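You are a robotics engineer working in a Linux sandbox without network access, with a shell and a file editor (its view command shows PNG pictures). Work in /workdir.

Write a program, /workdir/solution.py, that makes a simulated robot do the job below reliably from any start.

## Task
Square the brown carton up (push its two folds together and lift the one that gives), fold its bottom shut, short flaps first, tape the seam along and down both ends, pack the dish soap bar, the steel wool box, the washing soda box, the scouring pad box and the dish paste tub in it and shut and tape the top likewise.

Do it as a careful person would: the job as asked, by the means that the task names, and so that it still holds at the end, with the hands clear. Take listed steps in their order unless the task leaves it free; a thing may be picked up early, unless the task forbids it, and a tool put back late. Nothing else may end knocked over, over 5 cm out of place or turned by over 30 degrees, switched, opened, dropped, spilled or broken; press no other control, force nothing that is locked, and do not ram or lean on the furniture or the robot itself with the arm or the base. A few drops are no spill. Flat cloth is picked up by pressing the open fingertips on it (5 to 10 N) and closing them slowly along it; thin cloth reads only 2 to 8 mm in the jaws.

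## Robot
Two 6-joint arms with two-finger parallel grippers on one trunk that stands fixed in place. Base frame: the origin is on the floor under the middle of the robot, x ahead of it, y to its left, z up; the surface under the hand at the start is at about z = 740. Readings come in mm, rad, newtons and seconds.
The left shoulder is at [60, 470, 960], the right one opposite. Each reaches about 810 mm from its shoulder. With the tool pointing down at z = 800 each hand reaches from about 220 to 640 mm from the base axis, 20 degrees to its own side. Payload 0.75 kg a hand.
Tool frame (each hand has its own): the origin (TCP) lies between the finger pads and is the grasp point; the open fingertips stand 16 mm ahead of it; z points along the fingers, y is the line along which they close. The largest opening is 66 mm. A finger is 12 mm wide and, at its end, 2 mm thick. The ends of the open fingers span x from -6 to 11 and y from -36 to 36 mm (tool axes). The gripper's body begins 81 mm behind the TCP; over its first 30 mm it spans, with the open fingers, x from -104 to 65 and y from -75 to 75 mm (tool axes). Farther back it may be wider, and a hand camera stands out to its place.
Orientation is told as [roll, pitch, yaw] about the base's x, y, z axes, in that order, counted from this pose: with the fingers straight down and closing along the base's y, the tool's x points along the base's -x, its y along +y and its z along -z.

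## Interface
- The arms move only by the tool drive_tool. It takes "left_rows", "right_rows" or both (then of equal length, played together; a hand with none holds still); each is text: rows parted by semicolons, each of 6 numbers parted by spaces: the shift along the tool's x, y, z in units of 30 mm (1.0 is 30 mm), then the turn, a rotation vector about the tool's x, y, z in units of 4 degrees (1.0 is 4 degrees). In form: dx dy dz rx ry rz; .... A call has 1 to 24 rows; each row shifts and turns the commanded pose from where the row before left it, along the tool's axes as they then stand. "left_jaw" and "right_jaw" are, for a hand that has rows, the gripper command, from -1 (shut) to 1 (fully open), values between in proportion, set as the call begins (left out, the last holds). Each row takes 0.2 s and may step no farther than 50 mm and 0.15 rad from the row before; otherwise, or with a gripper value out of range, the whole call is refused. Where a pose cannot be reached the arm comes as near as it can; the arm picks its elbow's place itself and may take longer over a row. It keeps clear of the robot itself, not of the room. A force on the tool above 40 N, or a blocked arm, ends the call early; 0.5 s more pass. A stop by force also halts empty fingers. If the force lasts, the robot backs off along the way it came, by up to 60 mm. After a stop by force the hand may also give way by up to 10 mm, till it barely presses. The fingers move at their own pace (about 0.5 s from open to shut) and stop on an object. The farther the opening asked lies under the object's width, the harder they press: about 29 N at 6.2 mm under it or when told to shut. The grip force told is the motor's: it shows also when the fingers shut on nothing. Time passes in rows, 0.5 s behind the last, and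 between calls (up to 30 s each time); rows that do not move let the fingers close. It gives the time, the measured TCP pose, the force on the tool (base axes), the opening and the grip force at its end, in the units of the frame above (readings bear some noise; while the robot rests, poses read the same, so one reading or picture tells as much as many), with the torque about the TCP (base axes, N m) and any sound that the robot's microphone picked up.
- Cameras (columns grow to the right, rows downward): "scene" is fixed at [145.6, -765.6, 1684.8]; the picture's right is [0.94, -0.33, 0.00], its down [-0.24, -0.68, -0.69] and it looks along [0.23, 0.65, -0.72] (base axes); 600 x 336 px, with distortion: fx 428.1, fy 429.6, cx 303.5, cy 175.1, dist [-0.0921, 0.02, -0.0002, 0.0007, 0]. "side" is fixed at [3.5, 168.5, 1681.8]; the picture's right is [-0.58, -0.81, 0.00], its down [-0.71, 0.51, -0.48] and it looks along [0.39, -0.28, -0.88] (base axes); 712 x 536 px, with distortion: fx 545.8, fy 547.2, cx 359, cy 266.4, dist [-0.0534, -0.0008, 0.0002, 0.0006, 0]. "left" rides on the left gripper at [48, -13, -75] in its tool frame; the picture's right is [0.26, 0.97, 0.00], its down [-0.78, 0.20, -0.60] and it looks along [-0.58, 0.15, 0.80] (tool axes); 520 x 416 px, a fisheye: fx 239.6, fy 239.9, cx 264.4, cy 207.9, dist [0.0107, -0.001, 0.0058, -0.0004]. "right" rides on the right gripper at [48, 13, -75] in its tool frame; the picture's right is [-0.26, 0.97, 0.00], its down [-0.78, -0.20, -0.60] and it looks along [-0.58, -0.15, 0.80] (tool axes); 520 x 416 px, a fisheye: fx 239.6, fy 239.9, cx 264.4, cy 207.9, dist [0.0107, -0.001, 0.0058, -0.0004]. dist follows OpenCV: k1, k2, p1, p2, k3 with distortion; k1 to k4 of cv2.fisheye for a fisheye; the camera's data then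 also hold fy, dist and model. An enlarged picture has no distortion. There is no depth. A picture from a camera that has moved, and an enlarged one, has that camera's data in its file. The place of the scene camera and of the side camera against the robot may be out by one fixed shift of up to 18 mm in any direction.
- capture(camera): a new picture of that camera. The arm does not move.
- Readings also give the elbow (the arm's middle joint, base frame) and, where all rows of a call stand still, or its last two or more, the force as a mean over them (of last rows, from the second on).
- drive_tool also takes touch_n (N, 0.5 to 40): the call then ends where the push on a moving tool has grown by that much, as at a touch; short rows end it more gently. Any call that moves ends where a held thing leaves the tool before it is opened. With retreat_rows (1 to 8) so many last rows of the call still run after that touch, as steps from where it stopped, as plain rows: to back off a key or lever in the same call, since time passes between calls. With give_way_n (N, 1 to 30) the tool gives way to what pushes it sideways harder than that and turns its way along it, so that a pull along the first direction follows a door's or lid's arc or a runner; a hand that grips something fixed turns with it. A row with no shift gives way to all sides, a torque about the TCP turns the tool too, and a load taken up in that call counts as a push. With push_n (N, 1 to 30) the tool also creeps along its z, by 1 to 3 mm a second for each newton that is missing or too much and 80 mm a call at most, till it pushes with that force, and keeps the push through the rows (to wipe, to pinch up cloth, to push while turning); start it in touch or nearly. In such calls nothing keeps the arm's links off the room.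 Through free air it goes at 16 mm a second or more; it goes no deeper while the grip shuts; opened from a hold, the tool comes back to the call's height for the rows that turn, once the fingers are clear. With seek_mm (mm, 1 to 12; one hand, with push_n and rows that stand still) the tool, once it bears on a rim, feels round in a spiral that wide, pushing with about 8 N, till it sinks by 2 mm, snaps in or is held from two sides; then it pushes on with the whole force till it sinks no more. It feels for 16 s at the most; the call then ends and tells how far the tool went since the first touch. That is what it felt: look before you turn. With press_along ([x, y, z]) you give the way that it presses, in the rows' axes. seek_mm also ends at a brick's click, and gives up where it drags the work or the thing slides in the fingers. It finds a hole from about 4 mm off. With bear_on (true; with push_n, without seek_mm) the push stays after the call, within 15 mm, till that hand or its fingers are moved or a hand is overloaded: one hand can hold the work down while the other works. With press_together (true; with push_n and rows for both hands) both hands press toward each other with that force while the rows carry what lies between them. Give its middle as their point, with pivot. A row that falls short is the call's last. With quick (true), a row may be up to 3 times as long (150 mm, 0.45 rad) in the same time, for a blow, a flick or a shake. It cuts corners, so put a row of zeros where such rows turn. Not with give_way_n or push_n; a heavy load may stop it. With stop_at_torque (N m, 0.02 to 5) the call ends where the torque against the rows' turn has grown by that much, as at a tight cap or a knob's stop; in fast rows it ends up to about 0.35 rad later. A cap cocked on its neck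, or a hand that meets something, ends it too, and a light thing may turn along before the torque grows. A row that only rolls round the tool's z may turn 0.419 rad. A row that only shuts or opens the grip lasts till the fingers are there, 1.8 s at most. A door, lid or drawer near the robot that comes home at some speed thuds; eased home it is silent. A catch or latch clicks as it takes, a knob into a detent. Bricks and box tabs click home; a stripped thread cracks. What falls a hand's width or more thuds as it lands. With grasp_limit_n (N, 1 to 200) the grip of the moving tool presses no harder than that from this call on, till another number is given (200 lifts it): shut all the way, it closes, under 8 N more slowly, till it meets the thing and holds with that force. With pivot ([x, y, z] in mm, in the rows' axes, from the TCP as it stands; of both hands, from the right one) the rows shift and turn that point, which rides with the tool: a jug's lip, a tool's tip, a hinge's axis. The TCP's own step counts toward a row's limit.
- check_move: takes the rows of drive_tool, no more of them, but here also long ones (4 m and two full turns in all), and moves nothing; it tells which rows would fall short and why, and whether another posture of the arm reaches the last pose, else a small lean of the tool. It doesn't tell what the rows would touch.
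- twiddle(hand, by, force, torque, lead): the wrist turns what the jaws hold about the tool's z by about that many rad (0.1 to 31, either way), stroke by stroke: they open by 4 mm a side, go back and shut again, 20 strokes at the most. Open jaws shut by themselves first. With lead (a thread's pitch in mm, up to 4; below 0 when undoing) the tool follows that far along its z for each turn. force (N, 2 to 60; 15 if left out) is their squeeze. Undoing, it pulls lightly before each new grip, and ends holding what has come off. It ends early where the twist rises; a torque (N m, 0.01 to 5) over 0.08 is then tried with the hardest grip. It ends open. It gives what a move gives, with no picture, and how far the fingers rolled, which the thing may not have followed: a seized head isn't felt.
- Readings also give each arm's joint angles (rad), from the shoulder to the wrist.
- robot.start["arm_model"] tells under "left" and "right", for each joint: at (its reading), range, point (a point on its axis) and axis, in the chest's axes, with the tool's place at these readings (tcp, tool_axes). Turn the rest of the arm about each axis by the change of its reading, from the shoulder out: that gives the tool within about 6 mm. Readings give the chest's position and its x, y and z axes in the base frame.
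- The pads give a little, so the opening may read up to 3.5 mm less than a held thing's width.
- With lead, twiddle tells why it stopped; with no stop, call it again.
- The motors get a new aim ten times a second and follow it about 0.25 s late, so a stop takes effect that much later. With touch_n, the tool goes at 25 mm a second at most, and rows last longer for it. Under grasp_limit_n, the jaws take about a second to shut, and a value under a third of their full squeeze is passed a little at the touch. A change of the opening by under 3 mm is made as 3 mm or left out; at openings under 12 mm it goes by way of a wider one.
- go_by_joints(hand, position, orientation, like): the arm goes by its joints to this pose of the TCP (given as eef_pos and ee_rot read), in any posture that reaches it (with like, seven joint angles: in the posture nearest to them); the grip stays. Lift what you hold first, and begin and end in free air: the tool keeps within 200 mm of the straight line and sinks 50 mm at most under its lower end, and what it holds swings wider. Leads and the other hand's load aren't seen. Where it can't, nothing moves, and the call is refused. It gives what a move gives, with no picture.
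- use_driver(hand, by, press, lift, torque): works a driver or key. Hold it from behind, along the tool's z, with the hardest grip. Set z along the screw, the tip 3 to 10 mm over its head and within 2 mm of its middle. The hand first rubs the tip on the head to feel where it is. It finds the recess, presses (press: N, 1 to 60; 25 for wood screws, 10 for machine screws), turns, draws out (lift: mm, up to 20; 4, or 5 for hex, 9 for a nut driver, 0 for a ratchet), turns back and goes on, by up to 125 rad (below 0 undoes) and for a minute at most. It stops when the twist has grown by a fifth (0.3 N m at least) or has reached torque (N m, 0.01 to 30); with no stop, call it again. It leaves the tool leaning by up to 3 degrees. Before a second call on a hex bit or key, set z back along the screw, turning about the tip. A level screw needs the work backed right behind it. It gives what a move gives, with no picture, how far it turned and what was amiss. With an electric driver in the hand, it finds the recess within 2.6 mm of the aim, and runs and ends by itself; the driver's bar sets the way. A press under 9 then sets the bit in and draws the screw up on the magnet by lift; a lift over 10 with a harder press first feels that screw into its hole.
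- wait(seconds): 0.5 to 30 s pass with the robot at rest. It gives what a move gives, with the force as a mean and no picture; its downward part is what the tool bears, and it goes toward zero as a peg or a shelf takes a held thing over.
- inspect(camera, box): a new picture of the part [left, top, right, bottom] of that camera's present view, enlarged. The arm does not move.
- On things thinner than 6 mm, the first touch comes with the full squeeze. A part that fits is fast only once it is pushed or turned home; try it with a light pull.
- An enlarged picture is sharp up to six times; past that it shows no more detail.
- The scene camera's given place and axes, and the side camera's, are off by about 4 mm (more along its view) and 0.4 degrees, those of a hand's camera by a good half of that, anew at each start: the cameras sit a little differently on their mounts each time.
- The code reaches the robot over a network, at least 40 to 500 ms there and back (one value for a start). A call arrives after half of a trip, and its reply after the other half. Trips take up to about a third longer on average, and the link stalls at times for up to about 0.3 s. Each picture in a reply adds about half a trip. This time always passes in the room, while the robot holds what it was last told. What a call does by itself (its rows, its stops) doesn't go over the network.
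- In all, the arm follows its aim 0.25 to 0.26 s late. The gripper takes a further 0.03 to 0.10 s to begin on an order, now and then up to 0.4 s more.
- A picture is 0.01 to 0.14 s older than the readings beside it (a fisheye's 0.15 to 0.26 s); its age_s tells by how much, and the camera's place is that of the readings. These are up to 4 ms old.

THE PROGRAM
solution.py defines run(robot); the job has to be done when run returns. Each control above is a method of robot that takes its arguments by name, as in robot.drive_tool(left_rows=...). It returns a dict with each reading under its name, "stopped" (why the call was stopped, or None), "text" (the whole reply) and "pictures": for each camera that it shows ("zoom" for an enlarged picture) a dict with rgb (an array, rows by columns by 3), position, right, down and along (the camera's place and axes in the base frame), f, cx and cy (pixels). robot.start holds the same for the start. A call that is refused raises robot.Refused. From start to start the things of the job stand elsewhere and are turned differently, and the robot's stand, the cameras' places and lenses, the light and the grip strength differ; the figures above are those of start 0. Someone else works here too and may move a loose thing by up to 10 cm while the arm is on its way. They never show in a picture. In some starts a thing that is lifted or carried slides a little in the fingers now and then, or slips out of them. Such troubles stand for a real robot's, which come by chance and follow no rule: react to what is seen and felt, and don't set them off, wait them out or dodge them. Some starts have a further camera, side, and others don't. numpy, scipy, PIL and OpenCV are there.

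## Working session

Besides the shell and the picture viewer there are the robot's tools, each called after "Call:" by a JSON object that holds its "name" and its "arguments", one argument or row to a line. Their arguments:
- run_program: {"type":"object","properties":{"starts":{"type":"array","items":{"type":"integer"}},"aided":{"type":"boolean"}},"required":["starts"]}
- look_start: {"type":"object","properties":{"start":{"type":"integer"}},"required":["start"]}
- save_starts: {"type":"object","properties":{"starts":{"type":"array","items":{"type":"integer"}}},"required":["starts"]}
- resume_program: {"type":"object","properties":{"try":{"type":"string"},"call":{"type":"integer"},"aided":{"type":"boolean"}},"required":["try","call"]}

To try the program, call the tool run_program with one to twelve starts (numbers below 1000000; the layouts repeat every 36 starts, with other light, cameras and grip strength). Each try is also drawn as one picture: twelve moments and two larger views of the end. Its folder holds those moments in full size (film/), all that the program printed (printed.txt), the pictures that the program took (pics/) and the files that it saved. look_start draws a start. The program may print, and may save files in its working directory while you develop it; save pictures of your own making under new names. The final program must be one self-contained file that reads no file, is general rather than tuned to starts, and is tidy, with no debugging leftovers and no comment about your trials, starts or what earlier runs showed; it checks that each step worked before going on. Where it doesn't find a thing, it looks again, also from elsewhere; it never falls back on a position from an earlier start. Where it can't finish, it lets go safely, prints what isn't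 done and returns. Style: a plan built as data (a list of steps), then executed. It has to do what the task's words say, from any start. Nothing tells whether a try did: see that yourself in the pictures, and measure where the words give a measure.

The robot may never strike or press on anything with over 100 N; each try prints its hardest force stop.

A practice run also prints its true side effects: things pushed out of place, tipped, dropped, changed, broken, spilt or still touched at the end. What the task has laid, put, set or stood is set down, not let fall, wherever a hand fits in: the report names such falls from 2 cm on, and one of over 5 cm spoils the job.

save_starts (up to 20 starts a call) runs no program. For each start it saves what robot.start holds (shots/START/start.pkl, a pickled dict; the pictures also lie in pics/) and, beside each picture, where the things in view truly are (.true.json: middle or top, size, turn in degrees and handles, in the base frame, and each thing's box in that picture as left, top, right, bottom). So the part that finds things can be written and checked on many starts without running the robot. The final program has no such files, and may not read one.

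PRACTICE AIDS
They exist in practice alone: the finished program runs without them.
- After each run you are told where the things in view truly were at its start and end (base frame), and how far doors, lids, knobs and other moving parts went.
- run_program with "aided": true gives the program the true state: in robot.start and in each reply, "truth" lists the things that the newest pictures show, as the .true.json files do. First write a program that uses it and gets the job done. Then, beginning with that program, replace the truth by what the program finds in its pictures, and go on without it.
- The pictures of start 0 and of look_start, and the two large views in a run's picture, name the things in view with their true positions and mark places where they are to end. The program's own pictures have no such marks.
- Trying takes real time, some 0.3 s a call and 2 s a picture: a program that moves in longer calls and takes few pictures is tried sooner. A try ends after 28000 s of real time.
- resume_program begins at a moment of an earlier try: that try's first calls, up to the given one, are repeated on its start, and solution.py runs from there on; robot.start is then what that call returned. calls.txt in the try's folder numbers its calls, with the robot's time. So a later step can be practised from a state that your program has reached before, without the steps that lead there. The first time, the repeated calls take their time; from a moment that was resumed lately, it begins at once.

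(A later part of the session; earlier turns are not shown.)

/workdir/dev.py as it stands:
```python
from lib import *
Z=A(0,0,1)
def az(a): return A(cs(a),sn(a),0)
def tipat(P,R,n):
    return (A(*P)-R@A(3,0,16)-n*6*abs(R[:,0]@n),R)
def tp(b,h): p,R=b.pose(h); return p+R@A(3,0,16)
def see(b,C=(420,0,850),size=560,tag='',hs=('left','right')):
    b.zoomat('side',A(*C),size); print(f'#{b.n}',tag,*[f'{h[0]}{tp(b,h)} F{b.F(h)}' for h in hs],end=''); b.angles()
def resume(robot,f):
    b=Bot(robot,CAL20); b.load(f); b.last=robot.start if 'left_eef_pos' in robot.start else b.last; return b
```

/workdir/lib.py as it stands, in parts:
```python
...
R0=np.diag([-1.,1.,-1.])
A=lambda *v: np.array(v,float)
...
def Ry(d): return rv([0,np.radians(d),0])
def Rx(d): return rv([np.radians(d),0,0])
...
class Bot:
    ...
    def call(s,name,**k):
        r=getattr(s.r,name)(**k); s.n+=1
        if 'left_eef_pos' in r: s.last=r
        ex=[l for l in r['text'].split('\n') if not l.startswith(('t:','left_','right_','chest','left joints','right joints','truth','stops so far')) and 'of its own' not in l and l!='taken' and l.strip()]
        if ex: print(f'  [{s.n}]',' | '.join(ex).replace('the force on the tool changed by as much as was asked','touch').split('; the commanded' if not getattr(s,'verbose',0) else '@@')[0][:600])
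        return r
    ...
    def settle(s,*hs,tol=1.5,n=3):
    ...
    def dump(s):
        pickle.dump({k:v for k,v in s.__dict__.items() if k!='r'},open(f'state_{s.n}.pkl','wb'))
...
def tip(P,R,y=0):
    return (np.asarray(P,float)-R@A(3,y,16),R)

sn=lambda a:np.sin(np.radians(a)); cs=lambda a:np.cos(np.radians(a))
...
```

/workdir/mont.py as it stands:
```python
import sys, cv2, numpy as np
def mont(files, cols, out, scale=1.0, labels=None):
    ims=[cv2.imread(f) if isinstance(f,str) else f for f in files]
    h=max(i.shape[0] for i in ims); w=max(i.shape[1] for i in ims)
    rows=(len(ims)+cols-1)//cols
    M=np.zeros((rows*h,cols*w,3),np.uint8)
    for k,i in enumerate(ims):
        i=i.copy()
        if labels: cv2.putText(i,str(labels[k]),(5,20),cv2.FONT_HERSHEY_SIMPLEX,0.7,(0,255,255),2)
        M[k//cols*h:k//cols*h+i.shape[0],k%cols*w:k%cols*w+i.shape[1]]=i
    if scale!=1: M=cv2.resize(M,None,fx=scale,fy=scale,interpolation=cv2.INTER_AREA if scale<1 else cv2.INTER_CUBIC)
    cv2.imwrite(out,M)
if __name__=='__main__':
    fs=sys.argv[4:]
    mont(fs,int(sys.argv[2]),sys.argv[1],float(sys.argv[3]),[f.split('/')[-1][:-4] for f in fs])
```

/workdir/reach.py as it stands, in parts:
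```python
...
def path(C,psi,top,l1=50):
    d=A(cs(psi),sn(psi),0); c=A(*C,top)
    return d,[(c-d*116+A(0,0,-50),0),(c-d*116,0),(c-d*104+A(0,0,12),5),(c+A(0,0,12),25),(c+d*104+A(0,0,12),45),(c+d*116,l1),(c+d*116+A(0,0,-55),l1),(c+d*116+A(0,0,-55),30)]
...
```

Call:
{"name": "resume_program", "arguments": {
  "try": "028_start20",
  "call": 31,
  "aided": true
}}

```text
start 20: the program ran to its end; ended at 88 s after 25 calls; force stops 0; side effects: none; picture: runs/031_start20/film.png
truly, at the start (base frame, mm): brown carton middle [441.0, 70.0, 742.0], turned -90.0 degrees; dish soap bar middle [344.0, -255.0, 755.0], turned -88.0 degrees; brown carton inside top [396.0, 70.0, 813.0], turned -90.0 degrees; steel wool box middle [425.0, -255.0, 760.0], turned -92.0 degrees; washing soda box middle [506.0, -255.0, 758.0], turned -89.0 degrees; scouring pad box middle [587.0, -255.0, 759.0], turned -91.0 degrees; dish paste tub middle [650.0, -343.0, 759.0], turned -104.0 degrees; brown carton left wall middle [441.0, 100.0, 748.0], turned to 2.0 degrees (shut 90.0, open 0.0); brown carton left bottom flap middle [359.0, 100.0, 748.0], turned to 0.0 degrees (shut 90.0, open 0.0); folded blue t-shirt middle [461.0, -424.0, 770.0], turned -89.0 degrees; brown carton front bottom flap middle [355.0, 70.0, 742.0], turned to 0.0 degrees (shut 90.0, open 0.0); folded cream t-shirt middle [467.0, -419.0, 750.0], turned -91.0 degrees; brown carton left top flap middle [523.0, 100.0, 748.0], turned to 0.0 degrees (shut 90.0, open 0.0); brown carton front top flap middle [527.0, 70.0, 742.0], turned to 0.0 degrees (shut 90.0, open 0.0); brown carton back wall middle [441.0, -70.0, 751.0], turned to 178.0 degrees (shut 90.0, open 0.0); brown carton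 back bottom flap middle [355.0, -70.0, 751.0], turned to 0.0 degrees (shut 90.0, open 0.0)
truly, at the end (base frame, mm): brown carton middle [318.0, 5.0, 861.0], turned -90.0 degrees; dish soap bar middle [344.0, -255.0, 755.0], turned -88.0 degrees; brown carton inside top [390.0, 5.0, 906.0], turned -90.0 degrees; steel wool box middle [425.0, -256.0, 760.0], turned -92.0 degrees; washing soda box middle [506.0, -255.0, 758.0], turned -89.0 degrees; scouring pad box middle [587.0, -255.0, 759.0], turned -91.0 degrees; dish paste tub middle [650.0, -343.0, 759.0], turned -104.0 degrees; brown carton left bottom flap middle [390.0, 107.0, 944.0], turned to 0.1 degrees (shut 90.0, open 0.0); brown carton right bottom flap middle [390.0, -97.0, 944.0], turned to 0.2 degrees (shut 90.0, open 0.0); brown carton back bottom flap middle [462.0, 5.0, 948.0], turned to 0.0 degrees (shut 90.0, open 0.0); brown carton front bottom flap middle [318.0, 5.0, 948.0], turned to 0.3 degrees (shut 90.0, open 0.0); brown carton right wall middle [390.0, -97.0, 861.0], turned to 90.0 degrees (shut 90.0, open 0.0); brown carton left wall middle [390.0, 107.0, 861.0], turned to 90.0 degrees (shut 90.0, open 0.0); brown carton back wall middle [462.0, 5.0, 861.0], turned to 90.0 degrees (shut 90.0, open 0.0); brown carton right top flap middle [390.0, -97.0, 779.0], turned to 0.0 degrees (shut 90.0, open 0.0); brown carton left top flap middle [390.0, 107.0, 779.0], turned to -0.0 degrees (shut 90.0, open 0.0)
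truly, parts that move: brown carton left wall turns from 90 (shut) to 0 (open) degrees: 2 at the start, 2 to 135 on the way, 90 at the end; brown carton left bottom flap turns from 90 (shut) to 0 (open) degrees: 0 at the start, -0.1 to 0.8 on the way, 0.1 at the end; brown carton front bottom flap turns from 90 (shut) to 0 (open) degrees: 0 at the start, 0 to 0.3 on the way, 0.3 at the end; brown carton left top flap turns from 90 (shut) to 0 (open) degrees: 0 at the start, 0 to 0 on the way, -0 at the end; brown carton front top flap turns from 90 (shut) to 0 (open) degrees: 0 at the start, 0 to 0 on the way, 0 at the end; brown carton back wall turns from 90 (shut) to 0 (open) degrees: 178 at the start, 45 to 178 on the way, 90 at the end; brown carton back bottom flap turns from 90 (shut) to 0 (open) degrees: 0 at the start, 0 to 0 on the way, 0 at the end; brown carton back top flap turns from 90 (shut) to 0 (open) degrees: 0 at the start, 0 to 0.1 on the way, 0.1 at the end
tre': [506.0, -255.0, 758.0], 'size': [70.0, 45.0, 36.0], 'yaw': -89.0, 'tilt': 0, 'foot_top_z': [740.0, 776.0]}
{'name': 'scouring pad box', 'centre': [587.0, -255.0, 759.0], 'size': [80.0, 50.0, 38.0], 'yaw': -91.0, 'tilt': 0, 'foot_top_z': [740.0, 778.0]}
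{'name': 'dish paste tub', 'centre': [650.0, -343.0, 759.0], 'size': [57.0, 57.0, 38.0], 'yaw': -104.0, 'tilt': 0, 'foot_top_z': [740.0, 778.0]}
{'name': 'brown carton left bottom flap', 'centre': [390.0, 107.0, 944.0], 'handles': [[412.0, 107.0, 971.0]], 'moves': 'turns', 'axis': [1.0, 0.0, 0.0], 'pivot': [390.0, 107.0, 908.0], 'now': 0.1, 'shut_open': [90.0, 0.0]}
{'name': 'brown carton right bottom flap', 'centre': [390.0, -97.0, 944.0], 'handles': [[368.0, -97.0, 971.0]], 'moves': 'turns', 'axis': [-1.0, 0.0, 0.0], 'pivot': [390.0, -97.0, 908.0], 'now': 0.2, 'shut_open': [90.0, 0.0]}
{'name': 'brown carton back bottom flap', 'centre': [462.0, 5.0, 948.0], 'handles': [[462.0, -27.0, 975.0]], 'moves': 'turns', 'axis': [0.0, -1.0, 0.0], 'pivot': [462.0, 5.0, 912.0], 'now': 0.0, 'shut_open': [90.0, 0.0]}
{'name': 'brown carton front bottom flap', 'centre': [318.0, 5.0, 948.0], 'handles': [[318.0, 37.0, 975.0]], 'moves': 'turns', 'axis': [0.0, 1.0, 0.0], 'pivot': [318.0, 5.0, 912.0], 'now': 0.3, 'shut_open': [90.0, 0.0]}
{'name': 'brown carton right wall', 'centre': [390.0, -97.0, 861.0], 'moves': 'turns', 'axis': [0.0, 0.0, 1.0], 'pivot': [320.0, -95.0, 861.0], 'now': 90.0, 'shut_open': [90.0, 0.0]}
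{'name': 'brown carton left wall', 'centre': [390.0, 107.0, 861.0], 'moves': 'turns', 'axis': [0.0, 0.0, 1.0], 'pivot': [460.0, 105.0, 861.0], 'now': 90.0, 'shut_open': [90.0, 0.0]}
{'name': 'brown carton back wall', 'centre': [462.0, 5.0, 861.0], 'moves': 'turns', 'axis': [0.0, 0.0, 1.0], 'pivot': [460.0, -95.0, 861.0], 'now': 90.0, 'shut_open': [90.0, 0.0]}
{'name': 'brown carton right top flap', 'centre': [390.0, -97.0, 779.0], 'handles': [[390.0, -97.0, 752.0]], 'moves': 'turns', 'axis': [1.0, 0.0, 0.0], 'pivot': [390.0, -97.0, 815.0], 'now': 0.0, 'shut_open': [90.0, 0.0]}
{'name': 'brown carton left top flap', 'centre': [390.0, 107.0, 779.0], 'handles': [[390.0, 107.0, 752.0]], 'moves': 'turns', 'axis': [-1.0, 0.0, 0.0], 'pivot': [390.0, 107.0, 815.0], 'now': -0.0, 'shut_open': [90.0, 0.0]}
{'name': 'brown carton back top flap', 'centre': [462.0, 5.0, 775.0], 'handles': [[462.0, 5.0, 748.0]], 'moves': 'turns', 'axis': [0.0, 1.0, 0.0], 'pivot': [462.0, 5.0, 811.0], 'now': 0.1, 'shut_open': [90.0, 0.0]}
```

```bash
cd /workdir; head -30 runs/031_start20/printed.txt; ls runs/031_start20; python3 mont.py v/m.png 3 0.7 runs/031_start20/0*_zside.png
```

```text
#39  l[312.1 106.6 826.6] F[-0.1 -3.1 -5.8] r[312.2 -96.9 825.9] F[ 0.9  6.1 -5.1]    Kw=88 Kb=0 Fb=0 Lb=-0 Rb=0 Lt=-0 Rt=0 Lw=92 Rw=92 carton[446.0, 6.0, 742.0] yaw-91.0 tilt0
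#44  l[363.1 107.4 804.3] F[-2.6  5.1  2.3] r[362.3 -95.7 804.7] F[-2.5 -4.9  2.3]    Kw=88 Kb=0 Fb=0 Lb=-0 Rb=0 Lt=-0 Rt=0 Lw=92 Rw=92 carton[446.0, 6.0, 742.0] yaw-91.0 tilt0
#46  l[364.5 106.6 804.1] F[-1.4  0.9  3.8] r[363.1 -96.4 804.2] F[-2.8 -6.9  3.5]    Kw=90 Kb=0 Fb=0 Lb=1 Rb=1 Lt=-0 Rt=0 Lw=90 Rw=90 carton[449.0, 5.0, 742.0] yaw-90.0 tilt0
#46  l p[351.4 106.6 813.7] dp[ 2.4 -0.1  0.2] dr[-0.3  0.2  0.1] F[-1.4  0.9  3.8] w2.4 g33.0
#46  r p[349.9 -96.4 813.7] dp[0.9 0.4 0.2] dr[ 0.3  0.1 -0.3] F[-2.8 -6.9  3.5] w2.4 g32.9
#48  l[322.2 108.6 933.1] F[-0.2 -0.9 -5.4] r[320.3 -95.2 932. ] F[-0.6  1.6 -5.5]    Kw=90 Kb=0 Fb=0 Lb=-0 Rb=0 Kt=0 Lt=-0 Rt=0 Lw=90 Rw=90 carton[364.0, 7.0, 836.0] yaw-90.0 tilt30
far 587 IKWARN #49 left minq5 1.02 err 0 dq 0.13 q [0.72, 0.78, 0.69, 0.31, 1.99, 0.8]
far 594 IKWARN #49 right minq5 1.03 err 0 dq 0.15 q [0.73, 0.83, 0.6, 0.32, 2.03, 0.83]
#50  l[382.5 106.9 968.6] F[-11.6   9.1  -4.5] r[381.7 -95.8 968.7] F[-10.8 -10.1  -4.2]    Kw=90 Kb=0 Fb=0 Lb=1 Rb=0 Kt=0 Lt=-0 Rt=0 Lw=90 Rw=90 carton[318.0, 5.0, 884.0] yaw-90.0 tilt90
#50  l p[391.8 106.9 981.9] dp[ 1.8  0.2 -0.1] dr[-0.1 -0.5  0.2] F[-11.6   9.1  -4.5] w2.4 g32.7
#50  r p[391.  -95.8 982.1] dp[1.  0.9 0.1] dr[-0.4 -0.8 -0.5] F[-10.8 -10.1  -4.2] w2.4 g33.4
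far 585 IKWARN #51 left minq5 1.91 err 0 dq 0.03 q [0.72, 0.77, 0.79, 0.3, 1.91, 0.77]
far 592 IKWARN #51 right minq5 1.94 err 0 dq 0.03 q [0.73, 0.81, 0.71, 0.31, 1.94, 0.8]
#52  l[381.8 107.3 946.6] F[11.9 -8.9  6.2] r[381.9 -95.5 945.9] F[11.6  8.   3.6]    Kw=90 Kb=0 Fb=0 Lb=0 Rb=0 Kt=0 Lt=-0 Rt=0 Lw=90 Rw=90 carton[318.0, 5.0, 862.0] yaw-90.0 tilt90
#52  l p[391.3 107.3 959.8] dp[1.3 0.6 1.8] dr[-0.2  0.1  0.1] F[11.9 -8.9  6.2] w2.4 g33.0
#52  r p[391.3 -95.5 959.2] dp[1.3 1.2 1.2] dr[-0.2 -0.5 -0.3] F[11.6  8.   3.6] w2.4 g33.3
far 586 IKWARN #53 right minq5 1.94 err 0 dq 0.00 q [0.73, 0.81, 0.71, 0.31, 1.94, 0.8]
#54  l[382.4 107.  946.3] F[ 8.1 -6.6  2. ] r[382.4 -95.4 942.9] F[12.8 10.4  1.9]    Kw=90 Kb=0 Fb=0 Lb=0 Rb=0 Kt=0 Lt=-0 Rt=0 Lw=90 Rw=90 carton[318.0, 5.0, 861.0] yaw-90.0 tilt90
far 601 IKWARN #55 left minq5 1.94 err 0 dq 0.08 q [0.72, 0.84, 0.46, 0.34, 2.16, 0.86]
far 607 IKWARN #55 right minq5 1.97 err 17 dq 0.17 q [0.73, 0.96, 0.22, 0.38, 2.2, 0.93]
#56  l[ 384.   106.3 1005. ] F[ 0.8 -1.1  1.5] r[ 388.9  -84.9 1001.3] F[-3.3 -2.2  0.7]    Kw=90 Kb=0 Fb=0 Lb=0 Rb=0 Kt=0 Lt=-0 Rt=0 Lw=90 Rw=90 carton[318.0, 5.0, 861.0] yaw-90.0 tilt90
{'name': 'brown carton', 'centre': [318.0, 5.0, 861.0], 'size': [200.0, 101.0, 4.0], 'yaw': -90.0, 'tilt': 90, 'foot_top_z': [811.0, 912.0]}
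{'name': 'dish soap bar', 'centre': [344.0, -255.0, 755.0], 'size': [80.0, 50.0, 30.0], 'yaw': -88.0, 'tilt': 0, 'foot_top_z': [740.0, 770.0]}
{'name': 'steel wool box', 'centre': [425.0, -256.0, 760.0], 'size': [75.0, 50.0, 40.0], 'yaw': -92.0, 'tilt': 0, 'foot_top_z': [740.0, 780.0]}
{'name': 'washing soda box', 'centre': [506.0, -255.0, 758.0], 'size': [70.0, 45.0, 36.0], 'yaw': -89.0, 'tilt': 0, 'foot_top_z': [740.0, 776.0]}
{'name': 'scouring pad box', 'centre': [587.0, -255.0, 759.0], 'size': [80.0, 50.0, 38.0], 'yaw': -91.0, 'tilt': 0, 'foot_top_z': [740.0, 778.0]}
{'name': 'dish paste tub', 'centre': [650.0, -343.0, 759.0], 'size': [57.0, 57.0, 38.0], 'yaw': -104.0, 'tilt': 0, 'foot_top_z': [740.0, 778.0]}
{'name': 'brown carton left bottom flap', 'centre': [390.0, 107.0, 944.0], 'handles': [[412.0, 107.0, 971.0]], 'moves': 'turns', 'axis': [1.0, 0.0, 0.0], 'pivot': [390.0, 107.0, 908.0], 'now': 0.1, 'shut_open': [90.0, 0.0]}
{'name': 'brown carton right bottom flap', 'centre': [390.0, -97.0, 944.0], 'handles': [[368.0, -97.0, 971.0]], 'moves': 'turns', 'axis': [-1.0, 0.0, 0.0], 'pivot': [390.0, -97.0, 908.0], 'now': 0.2, 'shut_open': [90.0, 0.0]}
{'name': 'brown carton back bottom flap', 'centre': [462.0, 5.0, 948.0], 'handles': [[462.0, -27.0, 975.0]], 'moves': 'turns', 'axis': [0.0, -1.0, 0.0], 'pivot': [462.0, 5.0, 912.0], 'now': 0.0, 'shut_open': [90.0, 0.0]}
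039_zside.pkl
039_zside.png
040_left.pkl
040_left.png
041_right.pkl
041_right.png
044_zside.pkl
044_zside.png
046_zside.pkl
046_zside.png
048_zside.pkl
048_zside.png
050_zside.pkl
050_zside.png
052_zside.pkl
052_zside.png
054_zside.pkl
054_zside.png
056_zside.pkl
056_zside.png
calls.txt
film
film.png
pics
printed.txt
solution.py
state_52.pkl
state_56.pkl
```

View /workdir/v/m.png

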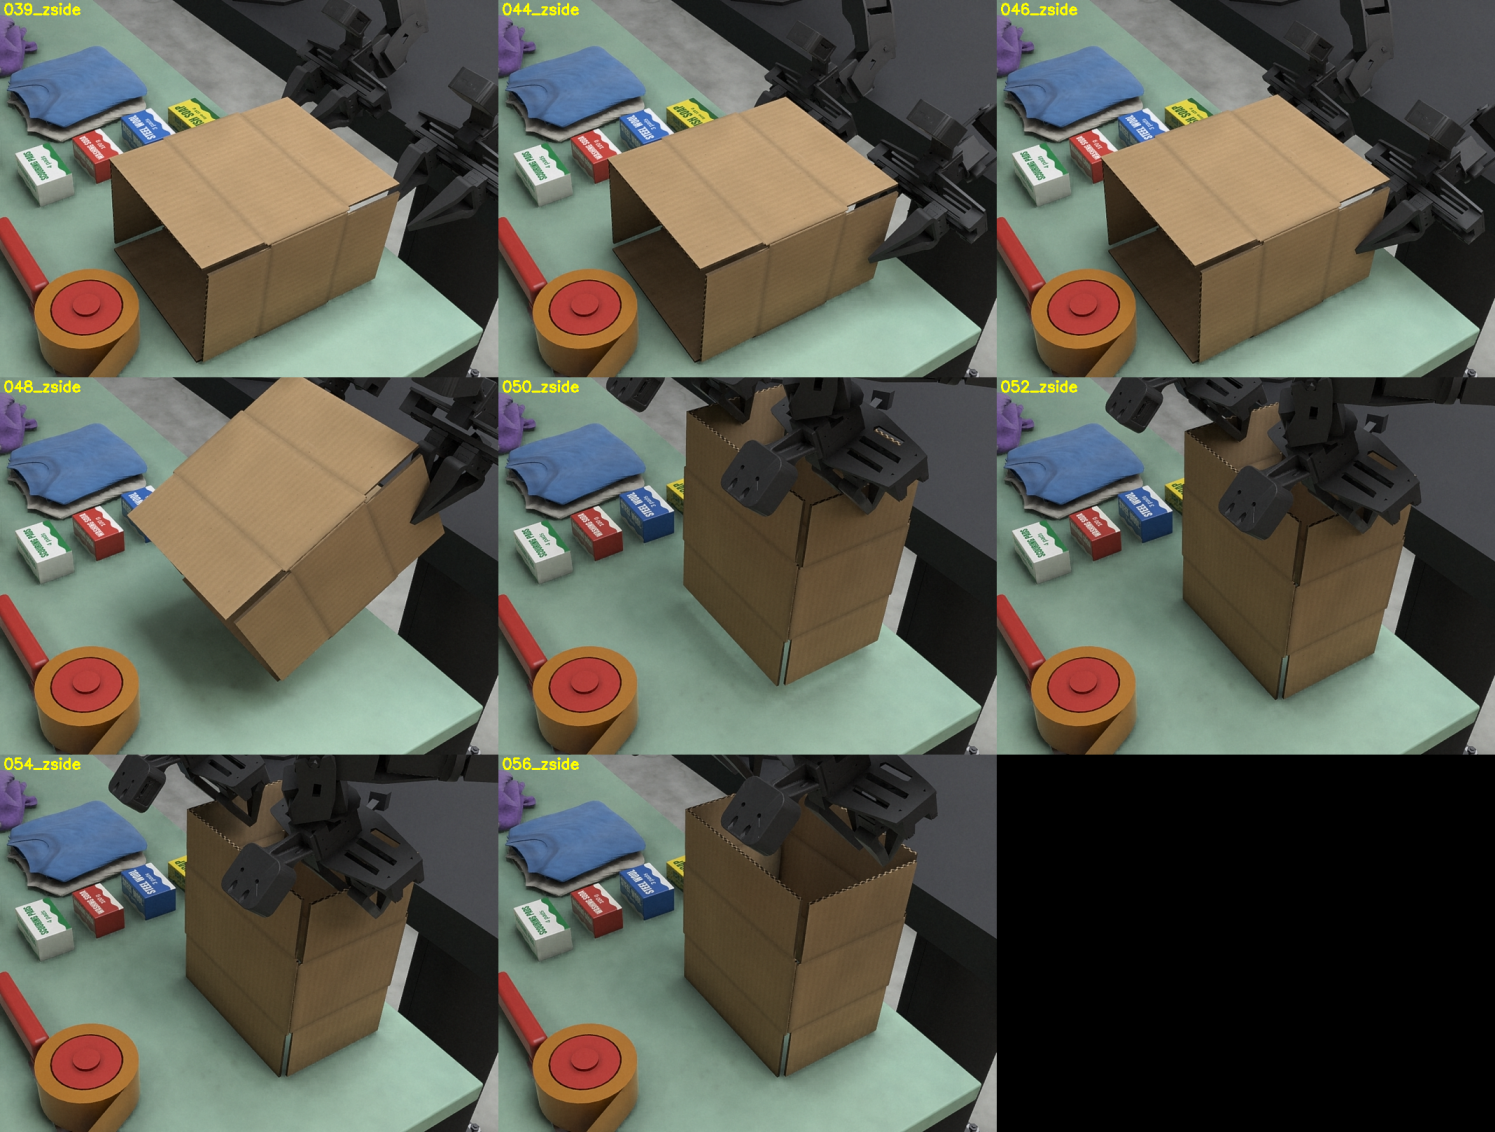

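```bash
cd /workdir
cat > solution.py <<'E'
import sys; sys.path.insert(0,'/workdir')
from dev import *
def run(robot):
    b=resume(robot,'/workdir/runs/031_start20/state_56.pkl')
    c=A(390,5,908); Y=A(0,1,0); C=(390,5,900)
    def hands(th,r,off,lean):
        out={}
        for h,s in(('left',1),('right',-1)):
            R=Rx(-s*lean)@R0; n=s*Y*cs(th)+Z*sn(th); d=-s*Y*sn(th)+Z*cs(th)
            out[h]=tip(c+s*101.75*Y+r*d+(off+3)*n,R)
        return out
    def seq(L,**k):
        H=[hands(*l) for l in L]; return b.path(left=[h['left'] for h in H],right=[h['right'] for h in H],**k)
    seq([(0,95,25,25)]); seq([(0,35,20,25)],jaws={'left':0,'right':0}); b.settle('left','right'); see(b,C,450)
    for top,wait in((60,0),(90,0),(110,0),(135,0),(135,10)):
        ths=np.linspace(0,top,int(top/15)+1)
        seq([(t,32,0,np.interp(t,[60,120],[25,10])) for t in ths if t>=top-75],step=10,hold=2); see(b,C,450,f'at {top}')
        if wait: b.call('wait',seconds=wait)
        seq([(t,32,4,np.interp(t,[60,120],[25,10])) for t in ths[::-1]],step=10,hold=2); see(b,C,450,'rest')
    b.call('wait',seconds=20); see(b,C,450,'later')
    b.dump()
E
```

```text
(no output)
```

Call:
{"name": "resume_program", "arguments": {
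  "try": "031_start20",
  "call": 56,
  "aided": true
}}

```text
start 20: the program ran to its end; ended at 153 s after 29 calls; force stops 0; side effects: none; picture: runs/032_start20/film.png
truly, at the start (base frame, mm): brown carton middle [441.0, 70.0, 742.0], turned -90.0 degrees; dish soap bar middle [344.0, -255.0, 755.0], turned -88.0 degrees; brown carton inside top [396.0, 70.0, 813.0], turned -90.0 degrees; steel wool box middle [425.0, -255.0, 760.0], turned -92.0 degrees; washing soda box middle [506.0, -255.0, 758.0], turned -89.0 degrees; scouring pad box middle [587.0, -255.0, 759.0], turned -91.0 degrees; dish paste tub middle [650.0, -343.0, 759.0], turned -104.0 degrees; brown carton left wall middle [441.0, 100.0, 748.0], turned to 2.0 degrees (shut 90.0, open 0.0); brown carton left bottom flap middle [359.0, 100.0, 748.0], turned to 0.0 degrees (shut 90.0, open 0.0); folded blue t-shirt middle [461.0, -424.0, 770.0], turned -89.0 degrees; brown carton front bottom flap middle [355.0, 70.0, 742.0], turned to 0.0 degrees (shut 90.0, open 0.0); folded cream t-shirt middle [467.0, -419.0, 750.0], turned -91.0 degrees; brown carton left top flap middle [523.0, 100.0, 748.0], turned to 0.0 degrees (shut 90.0, open 0.0); brown carton front top flap middle [527.0, 70.0, 742.0], turned to 0.0 degrees (shut 90.0, open 0.0); brown carton back wall middle [441.0, -70.0, 751.0], turned to 178.0 degrees (shut 90.0, open 0.0); brown carton back bottom flap middle [355.0, -70.0, 751.0], turned to 0.0 degrees (shut 90.0, open 0.0)
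truly, at the end (base frame, mm): brown carton middle [321.0, 6.0, 861.0], turned -90.0 degrees; dish soap bar middle [344.0, -255.0, 755.0], turned -88.0 degrees; brown carton inside top [393.0, 6.0, 906.0], turned -90.0 degrees; steel wool box middle [425.0, -256.0, 760.0], turned -92.0 degrees; washing soda box middle [506.0, -255.0, 758.0], turned -89.0 degrees; scouring pad box middle [587.0, -255.0, 759.0], turned -91.0 degrees; dish paste tub middle [650.0, -343.0, 759.0], turned -104.0 degrees; brown carton left bottom flap middle [393.0, 74.0, 921.0], turned to 69.6 degrees (shut 90.0, open 0.0); brown carton right bottom flap middle [393.0, -63.0, 921.0], turned to 69.5 degrees (shut 90.0, open 0.0); brown carton left wall middle [394.0, 107.0, 861.0], turned to 89.6 degrees (shut 90.0, open 0.0); brown carton right wall middle [392.0, -97.0, 861.0], turned to 89.6 degrees (shut 90.0, open 0.0); brown carton front bottom flap middle [321.0, 6.0, 948.0], turned to 0.2 degrees (shut 90.0, open 0.0); brown carton back bottom flap middle [465.0, 4.0, 948.0], turned to 0.0 degrees (shut 90.0, open 0.0); brown carton back wall middle [465.0, 4.0, 861.0], turned to 90.4 degrees (shut 90.0, open 0.0); brown carton left top flap middle [394.0, 107.0, 779.0], turned to -0.0 degrees (shut 90.0, open 0.0); brown carton right top flap middle [392.0, -97.0, 779.0], turned to 0.0 degrees (shut 90.0, open 0.0)
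truly, parts that move: brown carton left wall turns from 90 (shut) to 0 (open) degrees: 2 at the start, 2 to 135 on the way, 89.6 at the end; brown carton left bottom flap turns from 90 (shut) to 0 (open) degrees: 0 at the start, -0.1 to 117.1 on the way, 69.6 at the end; brown carton front bottom flap turns from 90 (shut) to 0 (open) degrees: 0 at the start, 0 to 0.3 on the way, 0.2 at the end; brown carton left top flap turns from 90 (shut) to 0 (open) degrees: 0 at the start, 0 to 0 on the way, -0 at the end; brown carton front top flap turns from 90 (shut) to 0 (open) degrees: 0 at the start, 0 to 0 on the way, 0 at the end; brown carton back wall turns from 90 (shut) to 0 (open) degrees: 178 at the start, 45 to 178 on the way, 90.4 at the end; brown carton back bottom flap turns from 90 (shut) to 0 (open) degrees: 0 at the start, 0 to 0 on the way, 0 at the end; brown carton back top flap turns from 90 (shut) to 0 (open) degrees: 0 at the start, 0 to 0 on the way, 0 at the end
far 588 IKWARN #57 right minq5 1.18 err 0 dq 0.46 q [0.65, 0.21, 1.5, 0.37, 1.18, 0.55]
#62  l[389.4 130.1 942.6] F[0.8 0.3 2.4] r[ 389.4 -119.9  941.5] F[ 3.6  4.  -1.7]    Kw=90 Kb=0 Fb=0 Lb=0 Rb=0 Lt=-0 Rt=0 Lw=90 Rw=90 carton[318.0, 5.0, 861.0] yaw-90.0 tilt90
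#64 at 60 l[393.8  86.2 932. ] F[-5.4  9.5  3.5] r[395.6 -74.  929.1] F[ -4.9 -11.3   3.1]    Kw=90 Kb=0 Fb=0 Lb=47 Rb=48 Lt=-0 Rt=0 Lw=90 Rw=90 carton[322.0, 6.0, 861.0] yaw-90.0 tilt90
#66 rest l[391.2 116.  938.5] F[ 6.5 -5.8 -0.8] r[ 389.8 -102.4  938.7] F[ 6.6  6.3 -0.3]    Kw=90 Kb=0 Fb=0 Lb=21 Rb=22 Lt=-0 Rt=0 Lw=90 Rw=90 carton[319.0, 6.0, 861.0] yaw-90.0 tilt90
#68 at 90 l[392.5  77.6 918.4] F[-6.6  9.2  3.9] r[393.8 -65.3 915.6] F[-5.8 -9.   2.9]    Kw=90 Kb=0 Fb=0 Lb=75 Rb=77 Lt=-0 Rt=0 Lw=90 Rw=90 carton[323.0, 6.0, 861.0] yaw-90.0 tilt90
#70 rest l[388.7 115.8 940.1] F[ 6.4 -5.4 -0.3] r[ 389.5 -105.2  937.3] F[ 6.8  6.2 -0.7]    Kw=90 Kb=0 Fb=0 Lb=37 Rb=38 Lt=-0 Rt=0 Lw=90 Rw=90 carton[320.0, 6.0, 861.0] yaw-90.0 tilt90
#72 at 110 l[391.9  76.5 907.1] F[-5.   7.3  4. ] r[393.  -65.7 904.9] F[-5.8 -9.   4.5]    Kw=90 Kb=0 Fb=0 Lb=97 Rb=97 Lt=-0 Rt=0 Lw=90 Rw=90 carton[323.0, 5.0, 861.0] yaw-90.0 tilt90
#74 rest l[390.3 116.8 939.8] F[ 6.2 -6.1  0.5] r[ 390.1 -102.8  938. ] F[6.6 5.5 0. ]    Kw=90 Kb=0 Fb=0 Lb=50 Rb=50 Lt=-0 Rt=0 Lw=90 Rw=90 carton[321.0, 5.0, 861.0] yaw-90.0 tilt90
#76 at 135 l[390.3  76.8 898.6] F[ 2.6 -4.4  7. ] r[390.3 -65.8 899. ] F[3.5 6.  6.4]    Kw=90 Kb=0 Fb=0 Lb=113 Rb=107 Lt=-0 Rt=0 Lw=90 Rw=90 carton[321.0, 5.0, 861.0] yaw-90.0 tilt90
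#78 rest l[390.9 115.  939.9] F[ 6.6 -5.5 -0.5] r[ 389.8 -103.3  937.4] F[ 6.4  5.7 -1.1]    Kw=90 Kb=0 Fb=0 Lb=59 Rb=57 Lt=-0 Rt=0 Lw=90 Rw=90 carton[321.0, 5.0, 861.0] yaw-90.0 tilt90
#80 at 135 l[389.1  77.5 898.7] F[ 1.6 -3.9  6.2] r[390.6 -66.7 896.6] F[3.8 5.6 6. ]    Kw=90 Kb=0 Fb=0 Lb=113 Rb=113 Lt=-0 Rt=0 Lw=90 Rw=90 carton[321.0, 6.0, 861.0] yaw-90.0 tilt90
#83 rest l[389.3 114.6 938.5] F[ 6.5 -6.2 -0.8] r[ 388.9 -103.2  937.3] F[6.  5.9 0.7]    Kw=90 Kb=0 Fb=0 Lb=70 Rb=70 Lt=-0 Rt=0 Lw=90 Rw=90 carton[321.0, 6.0, 861.0] yaw-90.0 tilt90
#85 later l[388.8 116.2 941. ] F[ 3.2 -1.4 -1. ] r[ 388.6 -104.4  940.1] F[ 3.   3.7 -0.8]    Kw=90 Kb=0 Fb=0 Lb=70 Rb=70 Lt=-0 Rt=0 Lw=90 Rw=90 carton[321.0, 6.0, 861.0] yaw-90.0 tilt90
```

```bash
cd /workdir
cat reach.py; cat lay.py
```

```text
from lib import *
st=pickle.load(open('shots/20/start.pkl','rb')); K={h:Kin(st,h) for h in('left','right')}
print(K['right'].rng, K['right'].pt)
def gunpose(P,d,lean,al,u):
    # P roller centre, d travel dir; returns tool pose. al>0: tool comes from the gun's former top side
    U=cs(lean)*A(0,0,1)+sn(lean)*d; V=sn(lean)*A(0,0,1)-cs(lean)*d; W=np.cross(V,U)*1.0
    W=np.cross(U,V)   # lying: U=-y,V=-x -> UxV=-z
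    W=-W
    z=-cs(al)*U-sn(al)*W
    return P+u*U+35.5*V,frame(z,V)
def path(C,psi,top,l1=50):
    d=A(cs(psi),sn(psi),0); c=A(*C,top)
    return d,[(c-d*116+A(0,0,-50),0),(c-d*116,0),(c-d*104+A(0,0,12),5),(c+A(0,0,12),25),(c+d*104+A(0,0,12),45),(c+d*116,l1),(c+d*116+A(0,0,-55),l1),(c+d*116+A(0,0,-55),30)]
S=K['right'].pt[1]
for C in((400,-60),(400,20),(450,20),(350,20)):
  for top in(912,845):
    for u in(190,236):
      out=[]
      for al in(-90,-60,-35,35,60,90):
        best=min((max(np.linalg.norm((lambda p,R:p-200*R[:,2]-S)(*gunpose(P,path(C,psi,top)[0],l,al,u))) for P,l in path(C,psi,top)[1]),psi) for psi in range(-180,180,10))
        out.append(f'{al}:{best[0]:.0f}@{best[1]}')
      print(C,top,u,' '.join(out))
import sys,json,glob,pickle
from lib import *
def truth(s):
    T={}
    for f in glob.glob(f'shots/{s}/**/*.true.json',recursive=True):
        d=json.load(open(f)); d=d if isinstance(d,list) else d.get('things',d)
        for t in d: T[t['name']]=t
    if 'brown carton' not in T:
        k=T['brown carton back wall']; d=A(*k['pivot'][:2])-A(*k['centre'][:2]); d=unit(d)
        ax=A(*k['axis'][:2]); d=unit(A(-ax[1],ax[0]))*np.sign(A(-ax[1],ax[0])@d)
        T['brown carton']={'centre':list(A(*k['centre'][:2])-140*d)+[742],'yaw':np.degrees(np.arctan2(d[1],d[0]))}
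    return T
if __name__=='__main__':
    ims=[]
    for s in map(int,sys.argv[1:]):
        st=pickle.load(open(f'shots/{s}/start.pkl','rb')); P=st['pictures']; c=P.get('side',P['scene']); T=truth(s)
        res=2.4; x1=900; y1=400
        im=topview(c,740,130,x1,-450,y1,res)[:,:,::-1].copy()
        px=lambda p:(int((y1-p[1])/res),int((x1-p[0])/res))
        def rect(c,yaw,a0,a1,b0,b1,col):
            R=Rz(yaw)[:2,:2]; cv2.polylines(im,[np.array([px(A(*c[:2])+R@A(a,b)) for a,b in((a0,b0),(a1,b0),(a1,b1),(a0,b1))])],True,col,1)
        t=T['brown carton']; rect(t['centre'],t['yaw'],-100,240,-121,121,(255,255,0))
        for n,t in T.items():
            if any(k in n for k in('soap','wool','soda','pad','tub','gun')): rect(t['centre'],t['yaw'],-t['size'][0]/2,t['size'][0]/2,-t['size'][1]/2,t['size'][1]/2,(0,0,255))
        cv2.line(im,px((130,0)),px((900,0)),(255,255,255),1); cv2.line(im,px((400,400)),px((400,-450)),(255,255,255),1)
        cv2.putText(im,str(s),(4,18),0,0.7,(0,255,255),2); ims.append(im)
    cv2.imwrite('v/m.png',np.vstack([np.hstack(ims[i:i+4]) for i in range(0,len(ims),4)]))
```

View /workdir/v/l0.png

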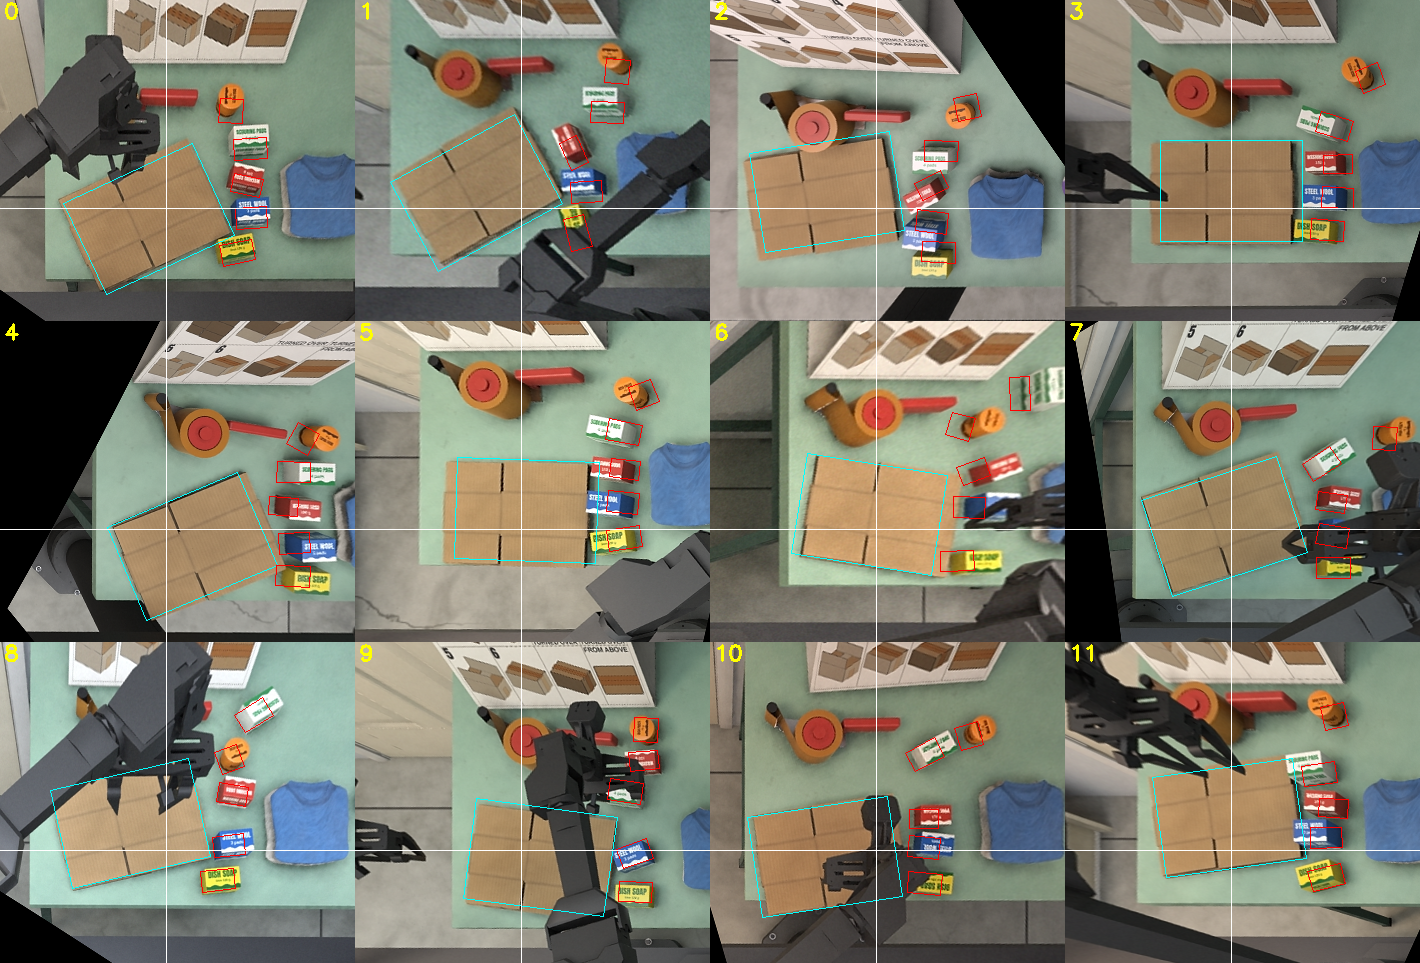

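```bash
cd /workdir; python3 reach.py; cat runs/014_start20/printed.txt | head -30; python3 mont.py v/m.png 3 0.7 runs/014_start20/0*_zside.png runs/011_start20/015_zside.png runs/011_start20/016_zside.png; ls runs/011_start20 runs/015_start20
```

```text
[[-3.1  3.1]
 [-1.8  1.2]
 [ 0.   3.1]
 [-3.1  3.1]
 [-1.8  2.2]
 [-3.1  3.1]] [[  60.  -470.   911.9]
 [  60.  -470.   960. ]
 [ 167.9 -421.7 1242.1]
 [ 344.9 -342.3 1193.4]
 [ 433.4 -302.6 1169.1]
 [ 432.2 -303.1 1064.4]]
(400, -60) 912 190 -90:420@-40 -60:493@-50 -35:568@-50 35:566@150 60:490@150 90:424@140
(400, -60) 912 236 -90:448@-40 -60:517@-50 -35:594@-50 35:592@150 60:515@150 90:446@150
(400, -60) 845 190 -90:409@-40 -60:463@-50 -35:534@-50 35:532@150 60:461@150 90:412@150
(400, -60) 845 236 -90:425@-50 -60:483@-50 -35:556@-50 35:555@150 60:480@150 90:422@150
(400, 20) 912 190 -90:467@-40 -60:527@-40 -35:607@-40 35:610@150 60:526@150 90:465@150
(400, 20) 912 236 -90:483@-40 -60:550@-40 -35:636@-40 35:639@150 60:553@150 90:481@150
(400, 20) 845 190 -90:451@-40 -60:505@-40 -35:587@-40 35:590@150 60:508@150 90:449@150
(400, 20) 845 236 -90:461@-40 -60:530@-40 -35:614@-40 35:617@150 60:533@150 90:459@150
(450, 20) 912 190 -90:491@-40 -60:567@-40 -35:647@-50 35:639@150 60:563@150 90:506@150
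(450, 20) 912 236 -90:515@-40 -60:594@-50 -35:670@-50 35:662@150 60:585@150 90:520@150
(450, 20) 845 190 -90:482@-40 -60:549@-50 -35:618@-50 35:609@150 60:538@150 90:491@150
(450, 20) 845 236 -90:502@-40 -60:565@-50 -35:638@-50 35:629@150 60:555@150 90:500@150
(350, 20) 912 190 -90:455@-30 -60:519@-40 -35:594@-40 35:598@160 60:523@160 90:448@150
(350, 20) 912 236 -90:475@-40 -60:542@-40 -35:619@-40 35:622@160 60:546@160 90:475@150
(350, 20) 845 190 -90:443@-40 -60:491@-40 -35:563@-40 35:566@160 60:496@160 90:438@150
(350, 20) 845 236 -90:453@-40 -60:509@-40 -35:584@-40 35:587@160 60:514@160 90:458@160
#18  r p[ 477.1  -59.2 1042. ] dp[ -2.9   0.8 -18. ] dr[-1.8  1.5  0.3] F[ 1.7  2.8 -8.1] w21.6 g33.1
gun in tool [13.1 15.2 98.1] alpha -7.6 64
#20  r p[ 478.6  -60.7 1039.4] dp[ -1.4  -0.7 -20.6] dr[-2.1  1.4  0. ] F[ 8.   7.9 -4. ] w21.6 g33.2
gun in tool [42.2 15.5 90.5] alpha -25.0 62
#25  r p[ 440.6  -19.8 1036.1] dp[ 0.6  0.2 -3.9] dr[-0.4  0.1 -0.3] F[ 7.4  8.9 -2.3] w21.6 g33.0
gun in tool [43.4 15.8 89.6] alpha -25.9 87
#28  l p[445.1 143.3 765.9] dp[ 4.1 -6.7 15.9] dr[-1.5 -0.6  0.1] F[-9.1  6.8 20.4] w40.8 g2.1
#28  r p[ 439.6  -19.6 1037.4] dp[-0.4  0.4 -2.6] dr[-0.1  0.3 -0.4] F[ 6.   6.1 -3.6] w21.6 g33.0
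gun in tool [43.2 15.8 90.2] alpha -25.6 87
runs/011_start20:
005_zside.pkl
005_zside.png
007_zside.pkl
007_zside.png
013_zside.pkl
013_zside.png
014_right.pkl
014_right.png
016_zside.pkl
016_zside.png
018_zside.pkl
018_zside.png
019_right.pkl
019_right.png
021_side.pkl
021_side.png
022_right.pkl
022_right.png
calls.txt
film
film.png
pics
printed.txt
solution.py
state_16.pkl
state_22.pkl

runs/015_start20:
031_zside.pkl
031_zside.png
033_zside.pkl
033_zside.png
035_zside.pkl
035_zside.png
037_zside.pkl
037_zside.png
039_zside.pkl
039_zside.png
041_zside.pkl
041_zside.png
043_zside.pkl
043_zside.png
045_zside.pkl
045_zside.png
046_side.pkl
046_side.png
calls.txt
film
film.png
pics
printed.txt
solution.py
state_41.pkl[ WARN:0@0.074] global loadsave.cpp:275 findDecoder imread_('runs/011_start20/015_zside.png'): can't open/read file: check file path/integrity
Traceback (most recent call last):
  File "/workdir/mont.py", line 15, in <module>
    mont(fs,int(sys.argv[2]),sys.argv[1],float(sys.argv[3]),[f.split('/')[-1][:-4] for f in fs])
    ~~~~^^^^^^^^^^^^^^^^^^^^^^^^^^^^^^^^^^^^^^^^^^^^^^^^^^^^^^^^^^^^^^^^^^^^^^^^^^^^^^^^^^^^^^^^
  File "/workdir/mont.py", line 4, in mont
    h=max(i.shape[0] for i in ims); w=max(i.shape[1] for i in ims)
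  File "/workdir/mont.py", line 4, in <genexpr>
    h=max(i.shape[0] for i in ims); w=max(i.shape[1] for i in ims)
          ^^^^^^^
AttributeError: 'NoneType' object has no attribute 'shape'
```

```bash
cd /workdir; python3 mont.py v/m.png 3 0.7 runs/011_start20/016_zside.png runs/011_start20/021_side.png runs/015_start20/031_zside.png runs/015_start20/037_zside.png runs/015_start20/046_side.png runs/011_start20/022_right.png && echo ok
```

```text
ok
```

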